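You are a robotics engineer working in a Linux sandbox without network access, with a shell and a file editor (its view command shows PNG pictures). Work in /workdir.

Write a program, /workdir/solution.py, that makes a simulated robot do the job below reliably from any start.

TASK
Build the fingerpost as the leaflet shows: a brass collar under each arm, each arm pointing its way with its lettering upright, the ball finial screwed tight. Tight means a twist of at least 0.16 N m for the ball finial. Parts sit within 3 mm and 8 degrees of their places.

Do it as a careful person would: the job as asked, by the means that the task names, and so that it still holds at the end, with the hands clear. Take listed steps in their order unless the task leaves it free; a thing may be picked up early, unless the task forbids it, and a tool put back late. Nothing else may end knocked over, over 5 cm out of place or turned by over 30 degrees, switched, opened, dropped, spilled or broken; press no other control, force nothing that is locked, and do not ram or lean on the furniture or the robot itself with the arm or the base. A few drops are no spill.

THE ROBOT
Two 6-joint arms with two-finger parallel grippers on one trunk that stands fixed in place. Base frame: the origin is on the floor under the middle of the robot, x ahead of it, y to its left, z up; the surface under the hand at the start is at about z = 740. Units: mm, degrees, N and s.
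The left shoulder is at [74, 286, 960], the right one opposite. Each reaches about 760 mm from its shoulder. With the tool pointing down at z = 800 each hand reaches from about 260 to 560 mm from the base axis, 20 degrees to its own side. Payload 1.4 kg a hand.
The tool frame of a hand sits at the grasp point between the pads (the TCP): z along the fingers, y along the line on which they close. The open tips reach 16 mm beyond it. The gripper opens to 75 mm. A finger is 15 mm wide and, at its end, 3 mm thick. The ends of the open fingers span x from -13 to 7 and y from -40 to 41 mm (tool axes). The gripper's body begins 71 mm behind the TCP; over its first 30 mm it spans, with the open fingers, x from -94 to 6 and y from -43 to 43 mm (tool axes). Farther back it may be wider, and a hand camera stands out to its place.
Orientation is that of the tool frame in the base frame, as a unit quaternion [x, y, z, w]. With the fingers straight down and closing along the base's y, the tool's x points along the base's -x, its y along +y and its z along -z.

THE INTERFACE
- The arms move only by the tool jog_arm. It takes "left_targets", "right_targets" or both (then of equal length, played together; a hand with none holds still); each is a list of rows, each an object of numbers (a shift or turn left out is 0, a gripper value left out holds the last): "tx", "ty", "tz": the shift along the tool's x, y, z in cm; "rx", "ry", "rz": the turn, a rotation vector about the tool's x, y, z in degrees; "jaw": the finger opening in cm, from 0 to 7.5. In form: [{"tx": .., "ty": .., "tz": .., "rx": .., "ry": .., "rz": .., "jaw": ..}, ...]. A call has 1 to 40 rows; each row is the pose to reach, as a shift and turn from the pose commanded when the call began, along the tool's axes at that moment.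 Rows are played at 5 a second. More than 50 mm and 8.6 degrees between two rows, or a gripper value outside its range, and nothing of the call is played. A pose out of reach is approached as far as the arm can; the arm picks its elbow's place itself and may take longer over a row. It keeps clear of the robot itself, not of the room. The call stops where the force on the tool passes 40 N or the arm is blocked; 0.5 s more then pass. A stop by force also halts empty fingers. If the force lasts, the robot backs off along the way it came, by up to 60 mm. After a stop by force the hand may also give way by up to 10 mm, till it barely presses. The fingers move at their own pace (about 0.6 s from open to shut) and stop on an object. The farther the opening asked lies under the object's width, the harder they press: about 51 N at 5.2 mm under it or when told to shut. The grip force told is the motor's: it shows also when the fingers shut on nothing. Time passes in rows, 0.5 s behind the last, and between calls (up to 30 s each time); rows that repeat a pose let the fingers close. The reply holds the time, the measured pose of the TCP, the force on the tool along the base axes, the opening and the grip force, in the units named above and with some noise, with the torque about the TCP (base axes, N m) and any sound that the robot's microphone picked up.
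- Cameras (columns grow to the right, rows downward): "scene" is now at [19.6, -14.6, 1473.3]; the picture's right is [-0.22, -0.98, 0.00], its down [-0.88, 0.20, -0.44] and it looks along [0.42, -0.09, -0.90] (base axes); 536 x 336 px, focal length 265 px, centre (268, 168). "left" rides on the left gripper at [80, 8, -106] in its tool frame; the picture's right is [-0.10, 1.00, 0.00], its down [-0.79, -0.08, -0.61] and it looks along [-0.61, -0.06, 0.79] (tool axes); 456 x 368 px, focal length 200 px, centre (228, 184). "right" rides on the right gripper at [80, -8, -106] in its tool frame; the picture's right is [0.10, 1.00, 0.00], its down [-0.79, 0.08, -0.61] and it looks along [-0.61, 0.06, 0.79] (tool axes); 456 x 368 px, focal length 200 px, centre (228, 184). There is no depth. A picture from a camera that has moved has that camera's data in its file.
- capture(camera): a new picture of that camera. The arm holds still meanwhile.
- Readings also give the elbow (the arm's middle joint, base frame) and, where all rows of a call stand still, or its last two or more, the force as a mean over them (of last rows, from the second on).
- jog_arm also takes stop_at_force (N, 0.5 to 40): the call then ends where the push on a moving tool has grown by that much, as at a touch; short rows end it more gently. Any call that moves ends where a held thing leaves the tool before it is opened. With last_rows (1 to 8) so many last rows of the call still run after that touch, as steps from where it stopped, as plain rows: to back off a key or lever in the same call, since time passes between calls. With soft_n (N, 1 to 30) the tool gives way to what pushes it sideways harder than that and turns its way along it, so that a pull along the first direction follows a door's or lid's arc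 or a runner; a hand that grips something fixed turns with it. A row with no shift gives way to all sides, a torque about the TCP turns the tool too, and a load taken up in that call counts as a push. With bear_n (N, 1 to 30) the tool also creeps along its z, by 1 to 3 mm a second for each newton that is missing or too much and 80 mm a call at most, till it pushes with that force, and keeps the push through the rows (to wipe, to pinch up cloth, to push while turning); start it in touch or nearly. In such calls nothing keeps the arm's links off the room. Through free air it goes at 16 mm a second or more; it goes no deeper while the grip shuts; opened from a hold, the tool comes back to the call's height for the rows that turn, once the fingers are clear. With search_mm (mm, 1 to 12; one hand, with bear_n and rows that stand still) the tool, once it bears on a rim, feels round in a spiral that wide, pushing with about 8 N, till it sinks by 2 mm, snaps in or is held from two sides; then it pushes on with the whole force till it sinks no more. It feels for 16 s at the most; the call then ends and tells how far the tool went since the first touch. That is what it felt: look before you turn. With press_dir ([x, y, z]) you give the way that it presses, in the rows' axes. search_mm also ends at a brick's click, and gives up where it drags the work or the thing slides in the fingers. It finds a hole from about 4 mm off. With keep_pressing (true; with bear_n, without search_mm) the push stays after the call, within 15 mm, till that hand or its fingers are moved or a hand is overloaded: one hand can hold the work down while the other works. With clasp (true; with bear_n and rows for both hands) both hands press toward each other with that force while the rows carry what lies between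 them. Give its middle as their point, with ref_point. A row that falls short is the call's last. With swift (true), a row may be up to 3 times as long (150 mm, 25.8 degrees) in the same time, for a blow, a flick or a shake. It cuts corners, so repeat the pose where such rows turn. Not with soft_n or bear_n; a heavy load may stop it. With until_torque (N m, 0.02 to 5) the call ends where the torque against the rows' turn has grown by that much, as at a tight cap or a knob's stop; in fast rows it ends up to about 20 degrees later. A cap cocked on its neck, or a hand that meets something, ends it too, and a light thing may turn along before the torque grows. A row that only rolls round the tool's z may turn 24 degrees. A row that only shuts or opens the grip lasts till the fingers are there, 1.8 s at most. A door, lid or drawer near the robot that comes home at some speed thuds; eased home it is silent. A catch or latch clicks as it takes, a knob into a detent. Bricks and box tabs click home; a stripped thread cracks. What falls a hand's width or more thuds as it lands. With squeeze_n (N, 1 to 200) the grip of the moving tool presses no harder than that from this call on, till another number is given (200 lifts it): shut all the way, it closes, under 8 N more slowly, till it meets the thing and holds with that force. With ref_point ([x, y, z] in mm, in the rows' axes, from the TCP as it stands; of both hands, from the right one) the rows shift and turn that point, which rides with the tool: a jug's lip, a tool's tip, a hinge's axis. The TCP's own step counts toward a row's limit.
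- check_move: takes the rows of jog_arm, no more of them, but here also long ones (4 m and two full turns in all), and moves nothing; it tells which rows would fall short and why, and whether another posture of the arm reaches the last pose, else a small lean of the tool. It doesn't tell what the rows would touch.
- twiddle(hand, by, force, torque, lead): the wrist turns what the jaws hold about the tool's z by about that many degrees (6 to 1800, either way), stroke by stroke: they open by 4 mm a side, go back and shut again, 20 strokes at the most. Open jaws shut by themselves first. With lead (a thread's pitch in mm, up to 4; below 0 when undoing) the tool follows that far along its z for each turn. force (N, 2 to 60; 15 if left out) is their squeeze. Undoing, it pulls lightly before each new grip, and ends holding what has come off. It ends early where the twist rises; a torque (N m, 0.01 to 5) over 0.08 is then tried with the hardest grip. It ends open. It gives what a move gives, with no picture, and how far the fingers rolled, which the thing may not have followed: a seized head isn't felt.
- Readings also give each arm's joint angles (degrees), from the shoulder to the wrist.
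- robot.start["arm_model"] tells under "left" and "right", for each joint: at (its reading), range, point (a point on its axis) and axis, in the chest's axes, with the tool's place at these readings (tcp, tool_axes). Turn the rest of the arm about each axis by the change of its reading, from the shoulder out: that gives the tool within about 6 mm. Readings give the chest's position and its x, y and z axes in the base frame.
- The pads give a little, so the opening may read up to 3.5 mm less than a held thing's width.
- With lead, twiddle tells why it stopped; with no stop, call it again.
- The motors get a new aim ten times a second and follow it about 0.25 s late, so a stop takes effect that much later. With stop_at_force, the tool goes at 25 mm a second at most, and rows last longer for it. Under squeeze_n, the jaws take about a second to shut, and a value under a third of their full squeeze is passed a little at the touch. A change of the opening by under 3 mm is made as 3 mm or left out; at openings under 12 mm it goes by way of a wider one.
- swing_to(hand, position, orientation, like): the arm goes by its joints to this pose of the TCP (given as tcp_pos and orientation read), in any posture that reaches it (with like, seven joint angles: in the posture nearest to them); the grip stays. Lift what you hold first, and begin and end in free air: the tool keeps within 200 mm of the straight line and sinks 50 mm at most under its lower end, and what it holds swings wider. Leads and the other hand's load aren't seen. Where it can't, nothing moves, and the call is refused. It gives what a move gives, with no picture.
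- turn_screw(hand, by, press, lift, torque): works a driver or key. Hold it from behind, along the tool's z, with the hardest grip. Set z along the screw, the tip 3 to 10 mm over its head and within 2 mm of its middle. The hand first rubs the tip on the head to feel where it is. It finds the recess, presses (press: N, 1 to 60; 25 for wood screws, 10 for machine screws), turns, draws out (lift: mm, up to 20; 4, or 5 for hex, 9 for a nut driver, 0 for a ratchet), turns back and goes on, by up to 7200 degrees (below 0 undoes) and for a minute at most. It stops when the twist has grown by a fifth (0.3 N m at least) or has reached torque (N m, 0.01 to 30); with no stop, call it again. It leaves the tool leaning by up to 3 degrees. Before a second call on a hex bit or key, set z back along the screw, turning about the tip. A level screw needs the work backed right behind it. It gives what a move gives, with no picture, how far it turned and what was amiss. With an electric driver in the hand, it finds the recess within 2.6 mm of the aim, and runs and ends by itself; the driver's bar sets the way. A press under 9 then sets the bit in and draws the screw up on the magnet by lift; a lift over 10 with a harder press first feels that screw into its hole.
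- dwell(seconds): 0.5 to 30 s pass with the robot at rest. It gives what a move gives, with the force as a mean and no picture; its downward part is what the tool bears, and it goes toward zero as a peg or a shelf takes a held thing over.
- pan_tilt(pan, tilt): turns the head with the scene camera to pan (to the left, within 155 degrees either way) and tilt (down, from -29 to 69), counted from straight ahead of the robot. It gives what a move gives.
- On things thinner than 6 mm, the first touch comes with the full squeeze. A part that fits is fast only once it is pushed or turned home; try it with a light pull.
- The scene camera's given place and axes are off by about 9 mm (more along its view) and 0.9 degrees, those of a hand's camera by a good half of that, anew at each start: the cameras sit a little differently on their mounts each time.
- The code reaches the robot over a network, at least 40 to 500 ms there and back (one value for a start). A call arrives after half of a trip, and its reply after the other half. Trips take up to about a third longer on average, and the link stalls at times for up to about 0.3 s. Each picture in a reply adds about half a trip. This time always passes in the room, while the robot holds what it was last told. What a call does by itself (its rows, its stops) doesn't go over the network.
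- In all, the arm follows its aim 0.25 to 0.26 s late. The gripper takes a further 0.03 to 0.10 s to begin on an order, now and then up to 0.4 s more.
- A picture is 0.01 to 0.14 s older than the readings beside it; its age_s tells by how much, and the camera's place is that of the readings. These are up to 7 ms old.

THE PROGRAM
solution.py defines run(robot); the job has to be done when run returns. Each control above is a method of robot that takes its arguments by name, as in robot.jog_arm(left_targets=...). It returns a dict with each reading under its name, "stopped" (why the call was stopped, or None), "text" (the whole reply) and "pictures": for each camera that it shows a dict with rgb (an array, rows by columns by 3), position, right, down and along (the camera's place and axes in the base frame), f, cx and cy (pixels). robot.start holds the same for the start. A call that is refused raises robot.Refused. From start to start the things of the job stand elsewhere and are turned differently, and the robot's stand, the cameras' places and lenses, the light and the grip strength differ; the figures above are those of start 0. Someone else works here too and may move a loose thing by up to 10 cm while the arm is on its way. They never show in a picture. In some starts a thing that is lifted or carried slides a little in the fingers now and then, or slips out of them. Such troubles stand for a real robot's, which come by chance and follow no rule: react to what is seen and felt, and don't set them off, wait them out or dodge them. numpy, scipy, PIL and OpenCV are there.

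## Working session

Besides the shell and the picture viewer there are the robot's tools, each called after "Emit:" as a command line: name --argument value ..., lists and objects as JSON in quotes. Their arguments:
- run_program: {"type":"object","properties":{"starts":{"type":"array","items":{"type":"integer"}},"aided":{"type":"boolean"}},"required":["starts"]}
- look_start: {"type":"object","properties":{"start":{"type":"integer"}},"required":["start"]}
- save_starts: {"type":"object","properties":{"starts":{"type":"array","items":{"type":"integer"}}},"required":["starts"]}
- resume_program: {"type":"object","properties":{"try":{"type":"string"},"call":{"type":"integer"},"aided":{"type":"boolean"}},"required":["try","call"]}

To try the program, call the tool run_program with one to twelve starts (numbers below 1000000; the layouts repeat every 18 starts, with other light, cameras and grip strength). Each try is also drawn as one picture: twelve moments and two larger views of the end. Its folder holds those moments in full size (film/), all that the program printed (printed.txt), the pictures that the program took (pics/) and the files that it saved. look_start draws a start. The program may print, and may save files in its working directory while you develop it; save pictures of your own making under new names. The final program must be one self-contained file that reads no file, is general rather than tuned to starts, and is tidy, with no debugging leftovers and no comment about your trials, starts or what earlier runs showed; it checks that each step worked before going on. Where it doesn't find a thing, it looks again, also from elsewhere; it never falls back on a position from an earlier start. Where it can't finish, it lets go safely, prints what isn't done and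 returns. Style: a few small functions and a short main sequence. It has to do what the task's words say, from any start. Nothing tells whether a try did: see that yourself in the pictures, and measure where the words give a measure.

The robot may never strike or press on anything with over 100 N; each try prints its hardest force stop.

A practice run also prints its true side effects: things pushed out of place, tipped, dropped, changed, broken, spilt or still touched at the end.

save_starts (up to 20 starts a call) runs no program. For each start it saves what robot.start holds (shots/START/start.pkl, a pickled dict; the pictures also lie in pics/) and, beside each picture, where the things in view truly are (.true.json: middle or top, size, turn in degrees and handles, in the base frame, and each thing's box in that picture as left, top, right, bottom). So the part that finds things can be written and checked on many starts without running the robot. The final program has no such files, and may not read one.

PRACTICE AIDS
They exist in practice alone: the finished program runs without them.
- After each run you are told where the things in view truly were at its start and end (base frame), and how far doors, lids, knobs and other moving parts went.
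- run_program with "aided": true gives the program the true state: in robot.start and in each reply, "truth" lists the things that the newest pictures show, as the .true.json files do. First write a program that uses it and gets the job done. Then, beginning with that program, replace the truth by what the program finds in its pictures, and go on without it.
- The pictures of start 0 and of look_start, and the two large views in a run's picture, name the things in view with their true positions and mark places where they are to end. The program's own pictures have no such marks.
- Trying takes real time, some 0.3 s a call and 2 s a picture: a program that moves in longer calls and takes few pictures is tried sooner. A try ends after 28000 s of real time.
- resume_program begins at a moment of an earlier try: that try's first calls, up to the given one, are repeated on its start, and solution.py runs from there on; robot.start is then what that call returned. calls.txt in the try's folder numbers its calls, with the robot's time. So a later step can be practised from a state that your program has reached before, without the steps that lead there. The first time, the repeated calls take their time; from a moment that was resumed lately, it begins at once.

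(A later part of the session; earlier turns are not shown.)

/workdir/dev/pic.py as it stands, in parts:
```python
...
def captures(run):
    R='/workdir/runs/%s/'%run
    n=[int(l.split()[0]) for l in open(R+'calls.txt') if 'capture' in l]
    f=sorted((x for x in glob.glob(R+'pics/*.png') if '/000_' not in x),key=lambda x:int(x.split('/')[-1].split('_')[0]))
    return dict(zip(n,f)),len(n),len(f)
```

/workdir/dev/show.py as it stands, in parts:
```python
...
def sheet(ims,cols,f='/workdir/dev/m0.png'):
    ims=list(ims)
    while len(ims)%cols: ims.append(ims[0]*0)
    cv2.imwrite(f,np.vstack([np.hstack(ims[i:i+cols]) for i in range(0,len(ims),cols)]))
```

```bash
cd /workdir; sed -n 170,305p runs/041_start112/log.txt | cut -c1-200; ls runs/041_start112 runs/041_start112/d | head -80
```

```text
 256  483s   base post 0.8 [ 0.9  0.2  0.6  0.1 -0.4  0.2] 
 256  483s   part yellow 0.89 [-1.5 -1.7  0.5 -0.7  1.1 -0.4] REL [ 0.3 -0.1 -0.2] true [ 0.  1. 36.] 
 263  491s   at rim [ 0.6  0.1 -0.1  0.  -0.1 -0.2] [ 3.1 -2.8  2.7] 
 264  494s   pressed [ 0.7 -0.4 -5.5 -0.4 -0.7 -0.3] [ 0.9 -0.2  0.9] 
 264  494s     route 25 136 2 [36.9 40. ] 
      [265] right hand out of reach, approached as far as the arm can: row 10 (row 10: the arm would meet the robot's body; short by 5.0 mm and 1.0 degrees)
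 265  500s TROUBLE fit the yellow arm Trouble('the right arm falls short') 
      [267] heard: thud
 272  512s spot foot 0.36 [387.8 -41.3 740. ] 
 274  518s follow foot [ 0.  0.  0.  0. -0.  0.] ERR [  3.4 -40.4   0. ] 12.2
 277  524s spot yellow 0.11 [ 429.  -358.4  756. ] 
 277  524s spot green 0.49 [651.1 223.7 755.5] 
 277  524s spot red 0.59 [387.6 413.  756. ] 
 277  524s spot white 0.55 [446.  414.8 756. ] 
 277  524s spot finial 0.67 [ 566.1 -464.7  759. ] 
 277  524s spot collar 0.73 [ 338.7 -425.7  756. ] 
 277  524s spot collar 0.54 [ 426.3 -136.2  756. ] 
 277  524s spot collar 0.22 [ 526.3 -575.7  756. ] 
 279  536s   seat yellow 0.51 0.09 [-5.5  2.4  7.8 -0.8  0.2  1.7] ERR [-10.8 -34.8   9.7] 8.6
 283  549s   seat yellow 0.54 0.05 [ 2.8  1.  -7.5  0.2  0.   1.1] ERR [ -3.2 -36.   -6.7] 9.2
 290  569s spot yellow 0.11 [ 541.3 -457.2  755.5] 
 290  569s spot green 0.5 [649.7 224.  756. ] 
 290  569s spot red 0.59 [387.6 413.3 756. ] 
 290  569s spot white 0.56 [446.3 415.  756. ] 
 290  569s spot finial 0.46 [ 426.6 -135.2  759. ] 
 290  569s spot collar 0.73 [ 338.4 -425.6  756. ] 
 290  569s spot collar 0.68 [ 429.4 -425.8  756. ] 
 290  569s spot collar 0.67 [ 430.4 -365.7  756. ] 
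 295  587s spot yellow 0.11 [ 544.1 -457.2  755.5] 
 295  587s spot green 0.49 [649.8 223.6 756. ] 
 295  587s spot red 0.58 [387.6 412.8 756. ] 
 295  587s spot white 0.55 [445.7 414.5 756. ] 
 295  587s spot finial 0.45 [ 426.4 -135.4  759. ] 
 295  587s spot collar 0.73 [ 338.4 -425.5  756. ] 
 295  587s spot collar 0.67 [ 429.2 -426.2  756. ] 
 295  587s spot collar 0.66 [ 430.3 -365.7  756. ] 
 300  605s spot yellow 0.11 [ 478.5 -578.9  755.5] 
 300  605s spot green 0.49 [651.  223.6 755.5] 
 300  605s spot red 0.59 [387.7 413.2 756. ] 
 300  605s spot white 0.56 [445.7 414.6 756. ] 
 300  605s spot finial 0.45 [ 426.7 -134.9  759. ] 
 300  605s spot collar 0.75 [ 338.6 -425.7  756. ] 
 300  605s spot collar 0.67 [ 429.2 -426.   756. ] 
 300  605s spot collar 0.66 [ 430.1 -365.7  756. ] 
 305  622s spot yellow 0.11 [ 424.  -355.1  756. ] 
 305  622s spot green 0.49 [651.1 223.6 755.5] 
 305  622s spot red 0.59 [387.8 412.7 756. ] 
 305  622s spot white 0.56 [445.9 414.6 756. ] 
 305  622s spot finial 0.45 [ 426.6 -134.8  759. ] 
 305  622s spot collar 0.73 [ 338.7 -425.5  756. ] 
 305  622s spot collar 0.19 [ 617.  -570.9  756. ] 
 305  622s spot collar 0.18 [ 532.6 -567.9  756. ] 
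 310  639s spot yellow 0.11 [ 479.6 -579.   755.5] 
 310  639s spot green 0.49 [651.  223.6 755.5] 
 310  639s spot red 0.58 [387.6 413.  756. ] 
 310  639s spot white 0.55 [446.  414.8 756. ] 
 310  639s spot finial 0.45 [ 426.6 -135.4  759. ] 
 310  639s spot collar 0.74 [ 338.5 -425.4  756. ] 
 310  639s spot collar 0.15 [ 196.5 -625.1  749. ] 
 310  639s spot collar 0.15 [ 275.8 -260.6  756. ] 
 315  654s spot yellow 0.23 [650.9 223.  755.5] 
 315  654s spot green 0.17 [612.3 121.3 756. ] 
 315  654s spot red 0.58 [387.8 412.7 756. ] 
 315  654s spot white 0.55 [446.2 414.8 756. ] 
 315  654s spot finial 0.45 [ 426.4 -135.5  759. ] 
 315  654s spot collar 0.74 [ 338.7 -425.6  756. ] 
 315  654s spot collar 0.14 [ 275.6 -255.   756. ] 
 315  654s spot collar 0.13 [ 620.6 -573.8  756. ] 
 315  654s TROUBLE fit the yellow arm Trouble('no yellow part in sight') 
 317  663s spot foot 0.36 [387.7 -42.1 740. ] 
 319  668s follow foot [ 0.  0.  0.  0. -0.  0.] ERR [  3.4 -40.4   0. ] 12.2
 322  675s spot yellow 0.11 [ 541.4 -457.5  755.5] 
 322  675s spot green 0.49 [651.4 223.8 755.5] 
 322  675s spot red 0.59 [387.7 413.2 756. ] 
 322  675s spot white 0.55 [445.8 414.9 756. ] 
 322  675s spot finial 0.45 [ 426.7 -134.9  759. ] 
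 322  675s spot collar 0.73 [ 338.6 -425.4  756. ] 
 322  675s spot collar 0.68 [ 429.2 -426.   756. ] 
 322  675s spot collar 0.65 [ 430.1 -365.5  756. ] 
 324  687s   seat yellow 0.4 0.0 [-5.1  1.2  7.   0.1  0.1  1.8] ERR [-10.4 -36.    7.9] 8.4
 325  693s     route 25 28 2 [40.  30.9] 
 328  700s   seat yellow 0.62 -0.16 [-0.3 -3.1 -1.8  0.3 -0.   2.7] ERR [ -4.6 -40.5  -1.2] 7.5
 328  700s     route 25 4 2 [29. 40.] 
 334  716s spot yellow 0.11 [ 541.7 -457.4  755.5] 
 334  716s spot green 0.49 [650.7 223.7 755.5] 
 334  716s spot red 0.59 [387.8 413.  756. ] 
 334  716s spot white 0.55 [445.7 414.6 756. ] 
 334  716s spot finial 0.46 [ 426.4 -135.5  759. ] 
 334  716s spot collar 0.73 [ 338.6 -425.5  756. ] 
 334  716s spot collar 0.67 [ 429.3 -425.9  756. ] 
 334  716s spot collar 0.66 [ 430.1 -365.6  756. ] 
 339  734s spot yellow 0.11 [ 424.4 -355.   756. ] 
 339  734s spot green 0.5 [650.9 223.7 755.5] 
 339  734s spot red 0.59 [387.6 412.9 756. ] 
 339  734s spot white 0.55 [445.7 414.5 756. ] 
 339  734s spot finial 0.46 [ 426.7 -135.   759. ] 
 339  734s spot collar 0.74 [ 338.5 -425.6  756. ] 
 339  734s spot collar 0.2 [ 526.3 -574.7  756. ] 
 339  734s spot collar 0.2 [ 616.3 -570.6  756. ] 
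 344  751s spot yellow 0.11 [ 479.5 -579.   755.5] 
 344  751s spot green 0.49 [649.3 224.  756. ] 
 344  751s spot red 0.59 [387.6 412.7 756. ] 
 344  751s spot white 0.55 [446.1 414.7 756. ] 
 344  751s spot finial 0.45 [ 426.5 -135.2  759. ] 
 344  751s spot collar 0.73 [ 338.8 -425.7  756. ] 
 344  751s spot collar 0.68 [ 429.3 -425.9  756. ] 
 344  751s spot collar 0.66 [ 430.2 -365.8  756. ] 
 349  768s spot yellow 0.11 [ 479.7 -578.7  755.5] 
 349  768s spot green 0.49 [651.  223.6 755.5] 
 349  768s spot red 0.59 [387.6 412.8 756. ] 
 349  768s spot white 0.56 [446.4 414.9 756. ] 
 349  768s spot finial 0.46 [ 426.7 -135.2  759. ] 
 349  768s spot collar 0.74 [ 338.8 -426.1  756. ] 
 349  768s spot collar 0.68 [ 429.2 -425.7  756. ] 
 349  768s spot collar 0.65 [ 430.1 -365.5  756. ] 
 354  786s spot yellow 0.11 [ 424.4 -354.7  756. ] 
 354  786s spot green 0.49 [651.1 223.6 755.5] 
 354  786s spot red 0.59 [387.7 412.9 756. ] 
 354  786s spot white 0.55 [446.3 414.8 756. ] 
 354  786s spot finial 0.45 [ 426.4 -135.5  759. ] 
 354  786s spot collar 0.73 [ 338.7 -425.6  756. ] 
 354  786s spot collar 0.14 [ 276.  -255.7  756. ] 
 354  786s spot collar 0.14 [ 273.6 -459.9  756. ] 
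 359  803s spot yellow 0.24 [650.7 223.1 755.5] 
 359  803s spot green 0.16 [612.3 121.3 756. ] 
 359  803s spot red 0.58 [387.7 413.  756. ] 
 359  803s spot white 0.56 [445.7 414.4 756. ] 
 359  803s spot finial 0.45 [ 426.7 -135.6  759. ] 
 359  803s spot collar 0.73 [ 338.5 -425.5  756. ] 
 359  803s spot collar 0.15 [ 195.4 -623.   749. ] 
 359  803s spot collar 0.13 [ 280.2 -248.5  756. ] 
 359  803s TROUBLE fit the yellow arm Trouble('no yellow part in sight') 
 361  812s spot foot 0.36 [387.7 -41.2 740. ] 
 361  812s     route 25 30 2 [40.  28.5] 
 363  817s follow foot [0. 0. 0. 0. 0. 0.] ERR [  3.4 -40.4   0. ] 12.2
 363  817s     route 25 6 2 [33.7 40. ] 
runs/041_start112:
calls.txt
cp_10.pkl
cp_11.pkl
cp_12.pkl
cp_13.pkl
cp_9.pkl
d
film
film.png
log.txt
pics
printed.txt
solution.py

runs/041_start112/d:
0021_cal.pkl
0039_cal.pkl
0051_pregrasp.pkl
0074_confirm.pkl
0082_pregrasp.pkl
0095_align.pkl
0109_seat.pkl
0113_confirm.pkl
0119_pregrasp.pkl
0132_align.pkl
0146_seat.pkl
0151_confirm.pkl
0153_read.pkl
0157_pregrasp.pkl
0176_align.pkl
0190_seat.pkl
0195_confirm.pkl
0201_pregrasp.pkl
0215_align.pkl
0229_seat.pkl
0234_confirm.pkl
0236_read.pkl
0241_pregrasp.pkl
0256_align.pkl
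0274_follow foot.pkl
0279_seat.pkl
0283_seat.pkl
0319_follow foot.pkl
0324_seat.pkl
0328_seat.pkl
0363_follow foot.pkl
0368_seat.pkl
0371_seat.pkl
0406_follow foot.pkl
0412_seat.pkl
0417_seat.pkl
0452_follow foot.pkl
0458_seat.pkl
0461_seat.pkl
0498_follow foot.pkl
0504_seat.pkl
0508_seat.pkl
0544_follow foot.pkl
0549_seat.pkl
0552_seat.pkl
0590_follow foot.pkl
0596_seat.pkl
0599_seat.pkl
0634_follow foot.pkl
0640_seat.pkl
0644_seat.pkl
```

```bash
cd /workdir; cat dev/driver.py; ls dev; cat dev/t15.py dev/t32.py
```

```text
import sys; sys.path.insert(0,'/workdir/dev')
from harness import *
__pycache__
aid.py
base.py
build.py
cal.pkl
cal1.py
cal2.pkl
cal2.py
cal3.py
cal4.py
ctx.sh
data.py
dims.py
driver.py
e1.py
ed.py
faces.pkl
final.py
final_039.py
harness.py
lay.py
lin.pkl
lin.py
m0.png
m1.png
m2.py
m3.py
mont.py
o0.txt
o1.txt
o2.txt
o3.txt
o4.txt
o5.txt
obs.pkl
obs.py
pic.py
res.pkl
scenecams.pkl
show.py
src_old
stats.py
t.py
t1.py
t10.py
t11.py
t12.py
t13.py
t14.py
t15.py
t16.py
t17.py
t18.py
t19.py
t2.py
t20.py
t21.py
t22.py
t23.py
t24.py
t25.py
t26.py
t27.py
t28.py
t29.py
t3.py
t30.py
t31.py
t32.py
t33.py
t4.py
t5.py
t6.py
t7.py
t8.py
t9.py
tcal.py
tcal2.py
tplan.py
troute.py
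truth.py
tscene.py
tviews.py
unused.py
v.png
v2.png
v3.png
va.py
vis0.py
from pic import *
import sys
ims=[]
for f in sys.argv[1:]:
    d=load('/workdir/runs/'+f); t=d['thing']
    ims.append(cv2.resize(draw(d['view'],[t],2,gam=.6),None,fx=.7,fy=.7,interpolation=cv2.INTER_AREA))
sheet(ims,2)
from pic import *
import sys
run,lo,hi=sys.argv[1],int(sys.argv[2]),int(sys.argv[3]); c=np.array(eval(sys.argv[4]))
m,a,b=captures(run); print(a,b)
ims=[]
for n,f in m.items():
    if lo<=n<=hi and 'scene' not in f:
        v=picview(f); p=v.pixels(c[None])[0]
        im=cv2.resize(cv2.getRectSubPix(cv2.imread(f),(110,130),(float(p[0]),float(p[1]))),None,fx=2.4,fy=2.4,interpolation=cv2.INTER_CUBIC)
        im=np.uint8(255*(im/255)**.6); cv2.putText(im,'%d %s'%(n,f.split('_')[-1][0]),(2,14),0,.5,(0,255,255)); ims.append(im)
sheet(ims,7)
```

```bash
cd /workdir; cat dev/harness.py; cat dev/pic.py; sed -n 258,275p runs/041_start112/calls.txt | cut -c1-250; grep -n "moved\|someone" -i runs/041_start112/printed.txt | head
```

```text
"""dev only: truth comparison, logging, checkpoints"""
import builtins,time,os,copy
from truth import *
def out(*a):
    with open('log.txt','a') as f: print(*a,file=f)
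class Spy:
    def __init__(s,robot): s._r=robot; s.start=robot.start; s.Refused=robot.Refused; s.n=0; s.t=0; s.truth=[]; s.last=None; s.was={}; s.pics=[]
    def moved(s):
        for t in s.raw:
            n=t['name']; c=np.array(t['centre'],float)
            if 'collar' in n and 'tray' not in n or t.get('size') is None: continue
            now=(c,t['yaw'],t['tilt']); o=s.was.get(n)
            if o is None: s.was[n]=now
            elif c[2]<775 and o[0][2]<775 and (norm(c-o[0])>4 or 'tray' in n and abs(o[1]-t['yaw'])>1.5): out('      [%d] MOVED %s'%(s.n,n),o,'->',now); s.was[n]=now
            elif c[2]>=775 or o[0][2]>=775: s.was[n]=now
    def __getattr__(s,k):
        f=getattr(s._r,k)
        def g(**a):
            r=f(**a); s.n+=1; s.t=r.get('time',s.t)
            if 'truth' in r and k=='capture': T=r['truth']; s.raw=T if isinstance(T,list) else T['things']; s.truth=things_of(s.raw); s.moved()
            if k=='capture': s.pics.append((s.n,a['camera'],r['pictures'][a['camera']]))
            else:
                s.last=r
                x=[l for l in r['text'].split('\n') if l and not l.startswith(('stops so far','left_','right_','left joints','right joints','time','chest','head'))]
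                if x and not (k=='check_move' and 'short' not in r['text']): out('      [%d] %s'%(s.n,' | '.join(x)[:200]))
            del s.pics[:-3]
            return r
        return g
SPY=[None]; OFF=[np.zeros(3)]; SAVED=[0]
def true_of(t):
    c=[u for u in SPY[0].truth if u.kind==t.kind]
    return min(c,key=lambda u:norm(u.middle-t.middle)) if c else None
def err(t):
    u=true_of(t)
    if u is None: return ''
    d=t.middle-u.middle; ax=2 if t.kind in('post','finial') else 0
    a=np.degrees(np.arccos(np.clip(t.pose[:3,ax]@u.pose[:3,ax],-1,1)))
    return 'ERR %s'%(d-OFF[0])+('' if t.kind in('collar','finial','tray') else ' %.1f'%a)
def save(tag,**k):
    for v in k.values():
        for w in (v if isinstance(v,list) else [v]):
            if hasattr(w,'shades'): w.shades={}; w.__dict__.pop('edges',None)
    def small(v):
        if isinstance(v,list): return [small(w) for w in v]
        if hasattr(v,'shades'): w=copy.copy(v); w.rgb=np.float16(v.rgb); w.neutral=(np.dstack([-np.diff(np.log(v.rgb+.05)),np.log(v.rgb+.05).max(2)])-v.tints)[0,0]; w.tints=None; w.free=np.uint8(v.free); return w.__dict__
        if hasattr(v,'kind'): return (v.kind,v.pose)
        return v
    os.makedirs('d',exist_ok=True); SAVED[0]+=1
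    pickle.dump({a:small(b) for a,b in dict(k,truth=SPY[0].truth).items()},open('d/%04d_%s.pkl'%(SPY[0].n,tag),'wb'))
def dbg(*a,error=None,view=None,rel=None):
    if rel and true_of(rel[0]) and true_of(rel[1]): a=a+('REL',(rel[0].middle-rel[1].middle)-(true_of(rel[0]).middle-true_of(rel[1]).middle),'true',(at(true_of(rel[0]).pose)-at(true_of(rel[1]).pose)))
    if a[0]=='calibrated' and a[1]=='right' and true_of(error): OFF[0]=error.middle-true_of(error).middle; a=a+('OFF',OFF[0])
    out('%4d %4.0fs'%(SPY[0].n,SPY[0].t),*a,err(error) if error is not None else '')
    if view is not None: save(a[0].strip(),view=view,thing=error)
builtins.dbg=dbg; builtins.save=save
def checkpoint(bench,tag):
    r=bench.robot; bench.robot=None
    for h in bench.hands: h.robot=None
    pickle.dump((bench,r.start,OFF[0],r.n),open('cp_%s.pkl'%tag,'wb')); bench.robot=r
    for h in bench.hands: h.robot=r
    dbg('CHECKPOINT',tag,'cpu %.0f'%time.process_time())
def restore(robot,f):
    bench,st,OFF[0],n=pickle.load(open(f,'rb')); r=SPY[0]=Spy(robot); r.start=st; r.n=n; bench.robot=r
    rep=r.dwell(seconds=.5)
    for h in bench.hands: h.robot=r; h.note(rep)
    return bench
def spy(robot): SPY[0]=Spy(robot); return SPY[0]

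RESUME=[None]
def dev_start(bench,steps):
    if RESUME[0]:
        f,n=RESUME[0]; return restore(bench.robot,'/workdir/runs/%s/cp_%s.pkl'%(f,n)),steps[len(steps)-n:]
    bench.robot=spy(bench.robot)
    for h in bench.hands: h.robot=bench.robot
    return bench,steps
builtins.dev_start=dev_start; builtins.checkpoint=checkpoint
def run(robot):
    import p7_main
    if RESUME[0]: robot.start=pickle.load(open('/workdir/runs/%s/cp_%s.pkl'%RESUME[0],'rb'))[1]
    p7_main.run(robot)
from show import *
from p2_hand import camera_pose
def loadpic(f):
    j=json.load(open(f.replace('.png','.json'))); j=dict(j); j['rgb']=cv2.imread(f)[...,::-1].copy(); return j
def picview(f):
    p=loadpic(f); cam=f.split('_')[-1][:-4]; import os
    return View(p,camera_pose(p),loadpic(os.path.dirname(f)+'/000_%s.png'%cam))
def unview(d):
    v=View.__new__(View); v.__dict__.update(d); v.rgb=np.float32(v.rgb); v.free=np.float32(v.free); v.tints=tints(v.rgb)-v.neutral; v.shades={}; return v
def load(f):
    d=pickle.load(open(f,'rb'))
    def big(v):
        if isinstance(v,list): return [big(w) for w in v]
        if isinstance(v,dict) and 'rgb' in v: return unview(v)
        if isinstance(v,tuple) and len(v)==2 and isinstance(v[0],str): return Thing(*v)
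        return v
    return {k:big(v) for k,v in d.items()}
def cpload(run,tag):
    import p3_bench
    b,st,off,n=pickle.load(open('/workdir/runs/%s/cp_%s.pkl'%(run,tag),'rb')); b.start=st; b.off=off; return b
def calview(b,f,opening=75):
    p=loadpic(f); h=b.hands[int('left' in f)]; h.read_pose=camera_pose(p)@inv(h.mount)
    v=View(p,h.camera(h.joints),b.start['pictures'][h.name]); v.cover(fingers(opening)+[BODY],h.pose,3); return v
def captures(run):
    R='/workdir/runs/%s/'%run
    n=[int(l.split()[0]) for l in open(R+'calls.txt') if 'capture' in l]
    f=sorted((x for x in glob.glob(R+'pics/*.png') if '/000_' not in x),key=lambda x:int(x.split('/')[-1].split('_')[0]))
    return dict(zip(n,f)),len(n),len(f)
258 486.6 s jog_arm
259 487.5 s jog_arm
260 488.4 s jog_arm
261 489.2 s jog_arm
262 490.0 s jog_arm
263 490.9 s jog_arm
264 494.0 s jog_arm
265 499.5 s jog_arm
266 500.3 s jog_arm
267 501.4 s jog_arm
268 503.0 s jog_arm
269 506.3 s jog_arm
270 511.2 s jog_arm
271 512.3 s pan_tilt
272 512.5 s capture
273 517.8 s jog_arm
274 517.9 s capture
275 522.7 s jog_arm
```

```bash
cd /workdir/dev; export OMP_NUM_THREADS=1; python t15.py "041_start112/d/0229_seat.pkl" "041_start112/d/0274_follow foot.pkl" "041_start112/d/0279_seat.pkl" "041_start112/d/0319_follow foot.pkl"
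```

```text
(no output)
```

View /workdir/dev/m0.png

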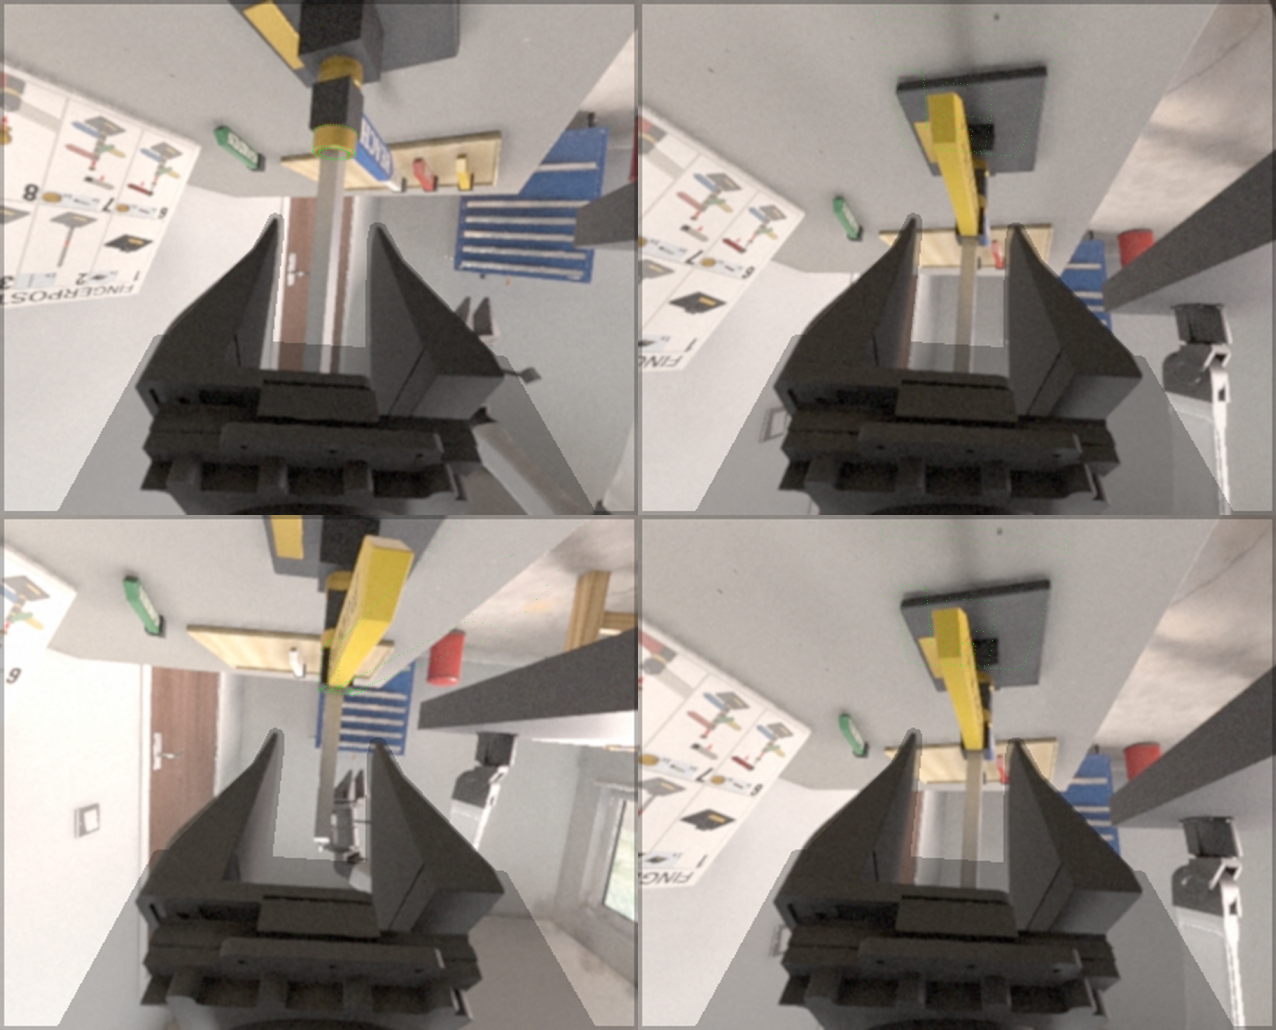

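```bash
cd /workdir; ls runs/041_start112/film; head -30 runs/041_start112/printed.txt; grep -n MOVED runs/041_start112/log.txt | cut -c1-220
```

```text
00_0s.png
01_292s.png
02_735s.png
03_1045s.png
04_1207s.png
05_1370s.png
06_1541s.png
07_1613s.png
08_1718s.png
09_1778s.png
10_1871s.png
11_1925s.png
fit the yellow arm: the right arm falls short
fit the yellow arm: no yellow part in sight
fit the yellow arm: no yellow part in sight
fit the yellow arm: no yellow part in sight
fit the yellow arm: no yellow part in sight
fit the yellow arm: no yellow part in sight
fit the yellow arm: no yellow part in sight
fit the yellow arm: no yellow part in sight
fit the yellow arm: no yellow part in sight
fit the yellow arm: no yellow part in sight
Not done: fit the yellow arm, fit the collar under the green arm, fit the green arm, fit the collar under the red arm, fit the red arm, fit the collar under the white arm, fit the white arm, screw the finial tight, move the hands clear
62:      [70] MOVED iron signpost foot (array([441.,  95., 762.]), 28.0, 0) -> (array([385.,  -2., 762.]), 89.0, 0)
76:      [92] MOVED ball finial (array([ 571., -445.,  759.]), -1.0, 82) -> (array([ 571., -451.,  759.]), -65.0, 80)
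```

```bash
cd /workdir; grep " spot \| locate collar\|TROUBLE\|MOVED\|head error" runs/041_start120/log.txt | grep -v "spot \(green\|red\|white\|blue\|yellow\)" | sed -n 1,110p | cut -c1-150
```

```text
   4    7s spot leaflet 0.34 [737.5 143.2 740. ] 
   4    7s spot tray 0.43 [ 482.4 -278.5  740. ] 
   4    7s spot tray 0.43 [495.7 417.5 740. ] 
   4    7s spot foot 0.72 [585.4  22.4 740. ] 
   4    7s spot post 0.48 [ 370.2 -211.1  758. ] 
   4    7s spot finial 0.3 [ 689.  -208.8  759. ] 
   4    7s spot collar 0.24 [388.8 -68.1 756. ] 
   4    7s spot collar 0.28 [ 384.9 -339.1  756. ] 
   4    7s spot collar 0.2 [ 473.3 -112.5  756. ] 
   4    7s spot collar 0.17 [ 585.1 -488.1  756. ] 
   4    7s spot collar 0.16 [ 668.7 -487.4  756. ] 
  42   75s spot foot 0.72 [585.2  22.  740. ] 
  42   75s head error [ 2.6 20.4 -0. ] 
  44   77s spot leaflet 0.36 [731.4 158.2 740. ] 
  44   77s spot tray 0.44 [ 485.3 -258.1  740. ] 
  44   77s spot tray 0.43 [498.5 438.2 740. ] 
  44   77s spot foot 0.71 [587.9  42.1 740. ] 
  44   77s spot post 0.48 [ 372.9 -190.4  758. ] 
  44   77s spot finial 0.3 [ 691.8 -188.9  759. ] 
  44   77s spot collar 0.24 [391.2 -48.  756. ] 
  44   77s spot collar 0.16 [ 586.5 -468.3  756. ] 
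  44   77s spot collar 0.17 [ 189.6 -591.7  756. ] 
  44   77s spot collar 0.15 [ 667.2 -464.9  756. ] 
  44   77s spot collar 0.14 [ 250.6 -387.7  756. ] 
      [72] MOVED iron signpost foot (array([586.,  40., 762.]), 62.0, 0) -> (array([390.,  57., 762.]), -1.0, 0)
 118  214s locate collar 30 1.88 [-0.  0.  1.] ERR [-0.2 -4.2 -0.6]
 118  214s locate collar 30 1.42 [0. 1. 0.] ERR [-3.9 -6.3  7. ]
      [179] MOVED blue sign arm (array([550., 430., 757.]), -85.0, 0) -> (array([459., 209., 753.]), -61.0, 0)
 223  417s spot finial 0.3 [ 692.1 -188.8  759. ] 
 223  417s spot collar 0.18 [ 586.4 -468.2  756. ] 
 223  417s spot collar 0.19 [ 192.3 -592.2  756. ] 
 223  417s spot collar 0.15 [ 670.1 -468.6  756. ] 
 223  417s spot collar 0.28 [ 388.  -318.9  756. ] 
 225  427s locate collar 30 1.81 [ 0. -0.  1.] ERR [ 1.1 -1.9  0.2]
 225  427s locate collar 30 1.33 [0. 1. 0.] ERR [-0.5  1.3  7. ]
 328  614s locate collar 30 0.71 [0. 0. 1.] ERR [ 106.1 -144.9   -4. ]
 328  614s locate collar 30 0.67 [0. 1. 0.] ERR [  97.8 -144.9    3. ]
 328  614s locate collar 130 0.71 [0. 0. 1.] ERR [ 106.1 -145.    -4. ]
 328  614s locate collar 130 0.81 [0. 1. 0.] ERR [  66.4 -157.2    3. ]
 331  620s spot finial 0.31 [ 690.9 -188.9  759. ] 
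 331  620s spot collar 0.16 [ 580.2 -470.3  756. ] 
 331  620s spot collar 0.21 [292.8  75.4 756. ] 
 331  620s spot collar 0.18 [ 192.4 -591.   756. ] 
 334  635s locate collar 30 0.89 [0. 0. 1.] ERR [-115.7  -18.3  -44. ]
 334  635s locate collar 30 0.99 [ 0.  1. -0.] ERR [-122.5  -15.4  -37.1]
 334  635s locate collar 130 0.28 [0. 0. 1.] ERR [ 18.1 -43.7 -44. ]
 334  635s locate collar 130 0.68 [0. 1. 0.] ERR [ 15.8 -46.2 -37. ]
 338  645s spot finial 0.3 [ 692.1 -188.7  759. ] 
 338  645s spot collar 0.17 [ 588.3 -467.8  756. ] 
 338  645s spot collar 0.21 [292.7  75.5 756. ] 
 338  645s spot collar 0.19 [ 192.5 -591.4  756. ] 
 341  659s locate collar 30 0.91 [0. 0. 1.] ERR [-211.7  140.6   -0. ]
 341  659s locate collar 30 0.96 [0. 1. 0.] ERR [-214.2  141.5    7. ]
 341  659s locate collar 130 0.44 [0. 0. 1.] ERR [-76.  107.2  -0. ]
 341  659s locate collar 130 0.77 [0. 1. 0.] ERR [-79.1 108.6   7. ]
 345  670s spot finial 0.31 [ 691.3 -188.5  759. ] 
 345  670s spot collar 0.18 [ 587.9 -468.4  756. ] 
 345  670s spot collar 0.19 [ 191.5 -590.9  756. ] 
 345  670s spot collar 0.16 [ 252.  -390.5  756. ] 
 350  686s spot finial 0.3 [ 691.8 -188.7  759. ] 
 350  686s spot collar 0.18 [ 191.5 -591.8  756. ] 
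 350  686s spot collar 0.16 [ 661.3 -463.8  756. ] 
 350  686s spot collar 0.15 [ 589.  -466.4  756. ] 
 352  696s locate collar 30 0.66 [0. 0. 1.] ERR [ 101.1 -146.    -4. ]
 352  696s locate collar 30 0.67 [0. 1. 0.] ERR [  97.7 -145.3    3. ]
 352  696s locate collar 130 0.64 [0. 0. 1.] ERR [ 101.3 -145.8   -4. ]
 352  696s locate collar 130 0.82 [0. 1. 0.] ERR [  65.3 -157.     3. ]
 355  701s spot finial 0.31 [ 691.6 -188.8  759. ] 
 355  701s spot collar 0.18 [ 192.2 -591.   756. ] 
 355  701s spot collar 0.17 [ 250.3 -391.2  756. ] 
 355  701s spot collar 0.14 [ 671.4 -468.5  756. ] 
 360  712s spot finial 0.31 [ 691.4 -188.6  759. ] 
 360  712s spot collar 0.19 [475.2 -92.  756. ] 
 360  712s spot collar 0.18 [ 189.8 -591.3  756. ] 
 360  712s spot collar 0.14 [ 669.1 -465.5  756. ] 
 360  712s TROUBLE fit the collar under the green arm Trouble('no collar part in sight') 
 362  720s spot foot 0.55 [385.5  62.2 740. ] 
 367  732s spot finial 0.3 [ 691.1 -188.8  759. ] 
 367  732s spot collar 0.17 [ 586.3 -468.2  756. ] 
 367  732s spot collar 0.18 [ 191.5 -591.3  756. ] 
 367  732s spot collar 0.14 [ 663.4 -464.5  756. ] 
 375  762s locate collar 30 0.74 [0. 0. 1.] ERR [ 135.2 -143.7   -4. ]
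 375  762s locate collar 30 0.82 [0. 1. 0.] ERR [  94.8 -144.5    3. ]
 375  762s locate collar 130 0.76 [0. 0. 1.] ERR [ 135.1 -143.8   -4. ]
 375  762s locate collar 130 0.83 [0. 1. 0.] ERR [  94.8 -144.6    3. ]
 378  767s spot finial 0.31 [ 691.9 -189.1  759. ] 
 378  767s spot collar 0.17 [ 588.9 -468.4  756. ] 
 378  767s spot collar 0.18 [ 189.7 -591.7  756. ] 
 378  767s spot collar 0.18 [256.  335.9 756. ] 
 383  780s spot finial 0.31 [ 691.2 -188.8  759. ] 
 383  780s spot collar 0.18 [ 586.5 -468.1  756. ] 
 383  780s spot collar 0.17 [ 250.6 -390.3  756. ] 
 383  780s spot collar 0.18 [ 192.2 -591.2  756. ] 
 388  797s spot finial 0.3 [ 692.2 -189.   759. ] 
 388  797s spot collar 0.17 [ 586.9 -468.3  756. ] 
 388  797s spot collar 0.18 [ 192.4 -591.5  756. ] 
 388  797s spot collar 0.13 [ 541.2 -521.4  756. ] 
 390  806s locate collar 30 0.71 [0. 0. 1.] ERR [ 119.3 -145.1   -4. ]
 390  806s locate collar 30 0.73 [0. 1. 0.] ERR [ 112.5 -139.4    3. ]
 390  806s locate collar 130 0.84 [0. 0. 1.] ERR [ 182.2 -143.4   -4. ]
 390  806s locate collar 130 0.92 [0. 1. 0.] ERR [ 174.4 -137.2    3. ]
 393  812s spot finial 0.3 [ 691.4 -188.5  759. ] 
 393  812s spot collar 0.19 [ 191.  -591.1  756. ] 
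 393  812s spot collar 0.14 [ 542.6 -523.4  756. ] 
 393  812s spot collar 0.18 [475.8 -91.8 756. ] 
 395  823s locate collar 30 1.88 [-0. -0.  1.] ERR [ 0.2 -2.  -0.7]
 395  823s locate collar 30 1.4 [0. 1. 0.] ERR [-3.8 -3.5  7. ]
      [460] MOVED green sign arm (array([608., 436., 757.]), -85.0, 0) -> (array([567., 208., 753.]), -75.0, 0)
 505 1036s locate collar 130 0.63 [0. 0. 1.] ERR [ 100.3 -145.2   -4. ]
 505 1036s locate collar 130 0.82 [0. 1. 0.] ERR [  63.3 -156.6    3. ]
```

```bash
cd /workdir/dev; python - <<'E'
from pic import *
m,a,b=captures('041_start120'); print(a,b)
print([(n,f.split('/')[-1]) for n,f in m.items() if 'scene' in f][:12])
E
cat show.py; cat tscene.py
```

```text
273 273
[(4, '005_scene.png'), (42, '052_scene.png'), (44, '054_scene.png'), (223, '259_scene.png'), (331, '374_scene.png'), (338, '381_scene.png'), (345, '388_scene.png'), (350, '393_scene.png'), (355, '398_scene.png'), (360, '403_scene.png'), (362, '405_scene.png'), (367, '410_scene.png')]
from truth import *
from p1_vision import *
def draw(view,things,s=2,col=(0,255,0),im=None,gam=.7):
    if im is None: im=cv2.resize((255*np.clip(view.rgb[...,::-1]*(0.6+0.4*view.free[...,None]),0,1)**gam).astype('u1'),None,fx=s,fy=s,interpolation=cv2.INTER_CUBIC)
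    for t in things:
        P=edge_matches(view,t,[],2)[0]
        for x,y in (view.pixels(apply(t.pose,P))+.5)*s-.5: cv2.circle(im,(int(round(x)),int(round(y))),0 if s<4 else 1,col,-1)
    return im
def crop(view,things,r=45,s=4,centre=None,text='',**k):
    im=draw(view,things,s,**k); c=view.pixels((at(things[0].pose) if centre is None else centre)[None])[0]
    im=cv2.getRectSubPix(im,(2*r*s,2*r*s),tuple(float(v) for v in np.clip((c+.5)*s,0,2000))); cv2.putText(im,text,(2,12),0,.45,(0,255,255),1); return im
def sheet(ims,cols,f='/workdir/dev/m0.png'):
    ims=list(ims)
    while len(ims)%cols: ims.append(ims[0]*0)
    cv2.imwrite(f,np.vstack([np.hstack(ims[i:i+cols]) for i in range(0,len(ims),cols)]))
from data import *
from show import *
import time
cams=pickle.load(open('scenecams.pkl','rb')); ims=[]
for s,st,log in logs():
    cap=log[0][3]; p=cap['pictures']['scene']; v=View(p,cams[s],st['pictures']['scene']); T=things_of(cap['truth'] if isinstance(cap['truth'],list) else cap['truth']['things'])
    F=[]; out=[]; t0=time.time()
    for k in ['leaflet','foot',*ARMS,'post','finial']+['collar']*6+['tray']*2:
        if k=='tray' and F[-1].kind!='tray': v=View(p,cams[s],st['pictures']['scene'])
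        sc,pose=search(v,k,(200,900),(-620,620),TABLE+{'post':12,'leaflet':0,'tray':0,'foot':0}.get(k,3)); t=Thing(k,pose); F.append(t); v.cover(SHAPES[k],pose,1)
        c=[u for u in T if u.kind==k]
        if c:
            u=min(c,key=lambda u:norm(u.middle-t.middle)); ax=2 if k in('post','finial') else 0
            a=(yaw_of(u.pose[:3,ax])-yaw_of(t.pose[:3,ax])+180)%360-180
            out.append('%s %.2f %d%s'%(k[:3],sc,norm(u.middle-t.middle),'' if k=='collar' or k in('finial','post','tray') or abs(a)<8 else '/%d'%a)+('S' if k in ARMS and pose[2,2]<.5 else ''))
        else: out.append('%s %.2f'%(k[:3],sc))
    print(s,'%.0fs'%(time.time()-t0),' | '.join(out),flush=True)
    ims.append(draw(View(p,cams[s],st['pictures']['scene']),F,2)[150:600,150:950])
sheet(ims[:9],3)
```

```bash
cd /workdir/dev; python - <<'E'
from pic import *
ims=[]
for run,f in (('041_start120','381_scene.png'),):
    im=cv2.imread('/workdir/runs/%s/pics/%s'%(run,f)); ims.append(cv2.resize(im[90:270,130:500],None,fx=3.4,fy=3.4,interpolation=cv2.INTER_CUBIC))
m,a,b=captures('041_start122'); f=[f for n,f in m.items() if 'scene' in f][-1]
im=cv2.imread(f); ims.append(cv2.resize(im[90:270,130:500],None,fx=3.4,fy=3.4,interpolation=cv2.INTER_CUBIC))
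sheet(ims,1)
E
grep " spot collar\| locate collar\|TROUBLE\|head error" ../runs/041_start122/log.txt | sed -n 1,60p | cut -c1-150
```

```text
   4    8s spot collar 0.32 [ 513.7 -291.5  756. ] 
   4    8s spot collar 0.27 [ 642.3 -149.5  756. ] 
   4    8s spot collar 0.25 [513.3 -48.1 756. ] 
   4    8s spot collar 0.2 [275.3 322.6 756. ] 
   4    8s spot collar 0.19 [ 662.5 -540.8  756. ] 
  41   83s head error [-7.1 -1.5  0. ] 
  43   85s spot collar 0.3 [ 506.4 -293.   756. ] 
  43   85s spot collar 0.28 [ 635.3 -151.3  756. ] 
  43   85s spot collar 0.23 [506.5 -50.2 756. ] 
  43   85s spot collar 0.19 [263.6 334.6 749. ] 
  43   85s spot collar 0.18 [ 262.4 -388.6  756. ] 
  79  164s TROUBLE fit the post Trouble('the stud of the post is not seen') 
  89  190s spot collar 0.28 [ 635.1 -150.9  756. ] 
  89  190s spot collar 0.3 [ 507.1 -292.6  756. ] 
  89  190s spot collar 0.24 [506.4 -50.3 756. ] 
  89  190s spot collar 0.22 [268.5 323.3 756. ] 
  89  190s spot collar 0.18 [ 583.  -438.7  756. ] 
 142  326s locate collar 30 1.87 [-0.  0.  1.] ERR [ 0.8 -2.5 -0.3]
 142  326s locate collar 30 1.45 [0. 1. 0.] ERR [-2.9 -4.5  7. ]
 246  547s locate collar 30 1.83 [-0.  0.  1.] ERR [ 1.4 -0.8 -0.2]
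 246  547s locate collar 30 1.41 [0. 1. 0.] ERR [-6.6 -3.1  7. ]
 327  723s locate collar 30 1.81 [0. 0. 1.] ERR [-0.9 -0.5 -0.2]
 327  723s locate collar 30 1.34 [0. 1. 0.] ERR [-4.5 -0.6  7. ]
 437  946s spot collar 0.21 [262.1 324.6 756. ] 
 437  946s spot collar 0.33 [ 419.3 -298.7  756. ] 
 439  954s locate collar 30 1.79 [0. 0. 1.] ERR [-0.6 -0.2  0.1]
 439  954s locate collar 30 1.28 [0. 1. 0.] ERR [-4.2  0.7  7. ]
 544 1174s spot collar 0.22 [264.8 327.5 756. ] 
 549 1184s spot collar 0.17 [ 588.5 -438.1  756. ] 
 551 1191s locate collar 30 0.63 [0. 0. 1.] 
 551 1191s locate collar 30 0.53 [0. 1. 0.] 
 551 1191s locate collar 130 0.62 [0. 0. 1.] 
 551 1191s locate collar 130 0.75 [0. 1. 0.] 
 554 1197s spot collar 0.17 [ 582.2 -439.   756. ] 
 556 1203s locate collar 130 0.76 [0. 1. 0.] ERR [  43.9 -224.9    3. ]
 559 1208s spot collar 0.2 [ 265.4 -380.4  756. ] 
 564 1220s spot collar 0.19 [ 263.9 -381.4  756. ] 
 569 1231s spot collar 0.15 [ 540.2 -486.8  756. ] 
 569 1231s TROUBLE fit the collar under the white arm Trouble('no collar part in sight') 
 576 1249s spot collar 0.2 [265.3 324.5 756. ] 
 588 1286s spot collar 0.18 [ 586.4 -435.2  756. ] 
 590 1293s locate collar 30 0.64 [0. 1. 0.] 
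 590 1293s locate collar 130 0.64 [0. 0. 1.] 
 590 1293s locate collar 130 0.74 [0. 1. 0.] 
 593 1299s spot collar 0.24 [261.9 324.4 756. ] 
 598 1313s spot collar 0.18 [ 589.5 -437.9  756. ] 
 600 1320s locate collar 30 0.61 [0. 0. 1.] 
 600 1320s locate collar 30 0.65 [0. 1. 0.] 
 600 1320s locate collar 130 0.65 [0. 0. 1.] 
 600 1320s locate collar 130 0.85 [0. 1. 0.] 
 603 1326s spot collar 0.16 [ 654.8 -542.8  756. ] 
 605 1332s locate collar 130 0.75 [0. 1. 0.] 
 608 1337s spot collar 0.15 [ 258.7 -380.2  756. ] 
 613 1351s spot collar 0.16 [ 261.9 -381.8  756. ] 
 613 1351s TROUBLE fit the collar under the white arm Trouble('no collar part in sight') 
 620 1369s spot collar 0.21 [268.9 322.1 756. ] 
 632 1406s spot collar 0.19 [262.7 324.9 756. ] 
 637 1417s spot collar 0.17 [ 540.7 -489.9  756. ] 
 639 1424s locate collar 130 0.72 [0. 0. 1.] 
 639 1424s locate collar 130 0.82 [0. 1. 0.] 
```

View /workdir/dev/m0.png

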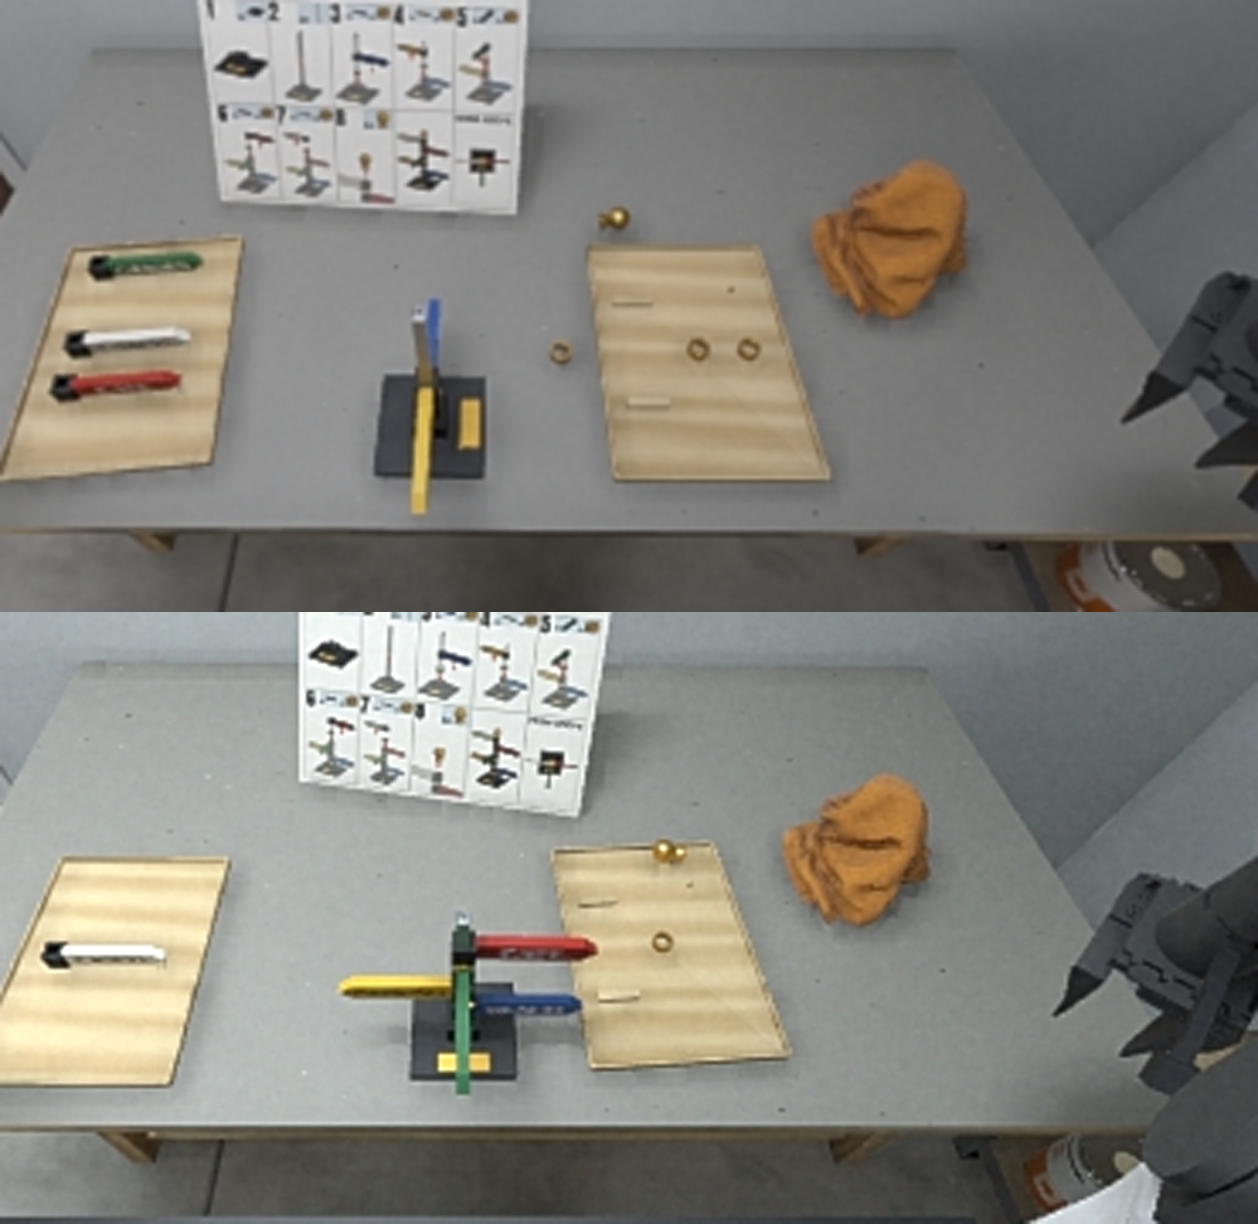

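```bash
cd /workdir/dev; cat data.py truth.py; ls ../runs/041_start120/pics | head -12; ls ../runs | cut -d_ -f1 | uniq -c | tail -12; ls ../shots | head -30
```

```text
from truth import *
from p2_hand import *
def logs():
    for s in range(18):
        f=glob.glob(f'/workdir/runs/01[678]_start{s}/log.pkl')
        if f: yield (s,*pickle.load(open(f[0],'rb')))
class Fake:
    def __init__(s,st): s.start=st
import sys,json,glob,pickle; sys.path.insert(0,'/workdir/src')
from p0_geometry import *
np.set_printoptions(precision=1,suppress=True,linewidth=220)
def thing_of(t):
    n=t['name']; c=np.array(t['centre'],float)
    if t.get('size') is None: return None
    yaw,tilt=t['yaw'],t['tilt']; R=turn(Z,yaw)
    if 'foot' in n: return Thing('foot',frame(c-22*Z)@turn(Z,yaw-90))
    if n.endswith('sign arm'): return Thing(n.split()[0],frame(c)@R@turn(X,tilt)@frame(-59*X))
    if 'collar' in n and 'tray' not in n: return Thing('collar',frame(c)@R@turn(X,tilt))
    if 'post' in n and 'leaflet' not in n: return Thing('post',frame(c)@R@turn(X,tilt)@frame(105*Z))
    if 'finial' in n: return Thing('finial',frame(c)@R@turn(X,-tilt)@frame(5*Z))
    if 'tray' in n: return Thing('tray',frame([c[0],c[1],740])@turn(Z,yaw+90))
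    if 'leaflet' in n: return Thing('leaflet',frame([c[0],c[1],740])@turn(Z,yaw+90)@frame(-96.5*X))
def things_of(ts): return [x for x in map(thing_of,ts) if x]
def layout(s):
    tr={}
    for f in glob.glob(f'/workdir/shots/{s}/pics/*.true.json'):
        for t in json.load(open(f))['things']: tr[(t['name'],tuple(t['centre']))]=t
    return things_of(tr.values())
Thing.riders=()
if __name__=='__main__':
  for s in range(18):
    L=layout(s); g=lambda k:[t for t in L if t.kind==k]
    f=lambda t,ax:'(%d,%d,%d)'%(*at(t.pose)[:2],yaw_of(t.pose[:3,ax]*(1 if ax==0 else -1)))
    print(s,'foot',*[f(t,0) for t in g('foot')],'green',*[f(t,0) for t in g('green')],'fin',*[f(t,2) for t in g('finial')],'leaf',*[f(t,0) for t in g('leaflet')],'trays',*[f(t,0) for t in g('tray')],'collars',*sorted(['(%d,%d)'%tuple(at(t.pose)[:2]) for t in g('collar') if at(t.pose)[2]<748]))
000_left.json
000_left.png
000_right.json
000_right.png
000_scene.json
000_scene.png
005_scene.json
005_scene.png
008_right.json
008_right.png
010_right.json
010_right.png
     10 030
      2 031
      2 032
      1 033
      1 034
     10 035
     10 036
      1 037
     12 038
     12 039
      3 040
     12 041
0
1
10
11
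12
13
14
15
16
17
2
3
4
5
6
7
8
9
```

Emit:
save_starts --starts '[104,105,106,107,108,109,110,111,112,113,114,115,116,117,118,119,120,121,122,123]'

```text
shots/104: start.pkl, pics/000_scene.true.json, pics/000_right.true.json, pics/000_left.true.json
shots/105: start.pkl, pics/000_scene.true.json, pics/000_right.true.json, pics/000_left.true.json
shots/106: start.pkl, pics/000_scene.true.json, pics/000_right.true.json, pics/000_left.true.json
shots/107: start.pkl, pics/000_scene.true.json, pics/000_right.true.json, pics/000_left.true.json
shots/108: start.pkl, pics/000_scene.true.json, pics/000_right.true.json, pics/000_left.true.json
shots/109: start.pkl, pics/000_scene.true.json, pics/000_right.true.json, pics/000_left.true.json
shots/110: start.pkl, pics/000_scene.true.json, pics/000_right.true.json, pics/000_left.true.json
shots/111: start.pkl, pics/000_scene.true.json, pics/000_right.true.json, pics/000_left.true.json
shots/112: start.pkl, pics/000_scene.true.json, pics/000_right.true.json, pics/000_left.true.json
shots/113: start.pkl, pics/000_scene.true.json, pics/000_right.true.json, pics/000_left.true.json
shots/114: start.pkl, pics/000_scene.true.json, pics/000_right.true.json, pics/000_left.true.json
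shots/115: start.pkl, pics/000_scene.true.json, pics/000_right.true.json, pics/000_left.true.json
shots/116: start.pkl, pics/000_scene.true.json, pics/000_right.true.json, pics/000_left.true.json
shots/117: start.pkl, pics/000_scene.true.json, pics/000_right.true.json, pics/000_left.true.json
shots/118: start.pkl, pics/000_scene.true.json, pics/000_right.true.json, pics/000_left.true.json
shots/119: start.pkl, pics/000_scene.true.json, pics/000_right.true.json, pics/000_left.true.json
shots/120: start.pkl, pics/000_scene.true.json, pics/000_right.true.json, pics/000_left.true.json
shots/121: start.pkl, pics/000_scene.true.json, pics/000_right.true.json, pics/000_left.true.json
shots/122: start.pkl, pics/000_scene.true.json, pics/000_right.true.json, pics/000_left.true.json
shots/123: start.pkl, pics/000_scene.true.json, pics/000_right.true.json, pics/000_left.true.json
```

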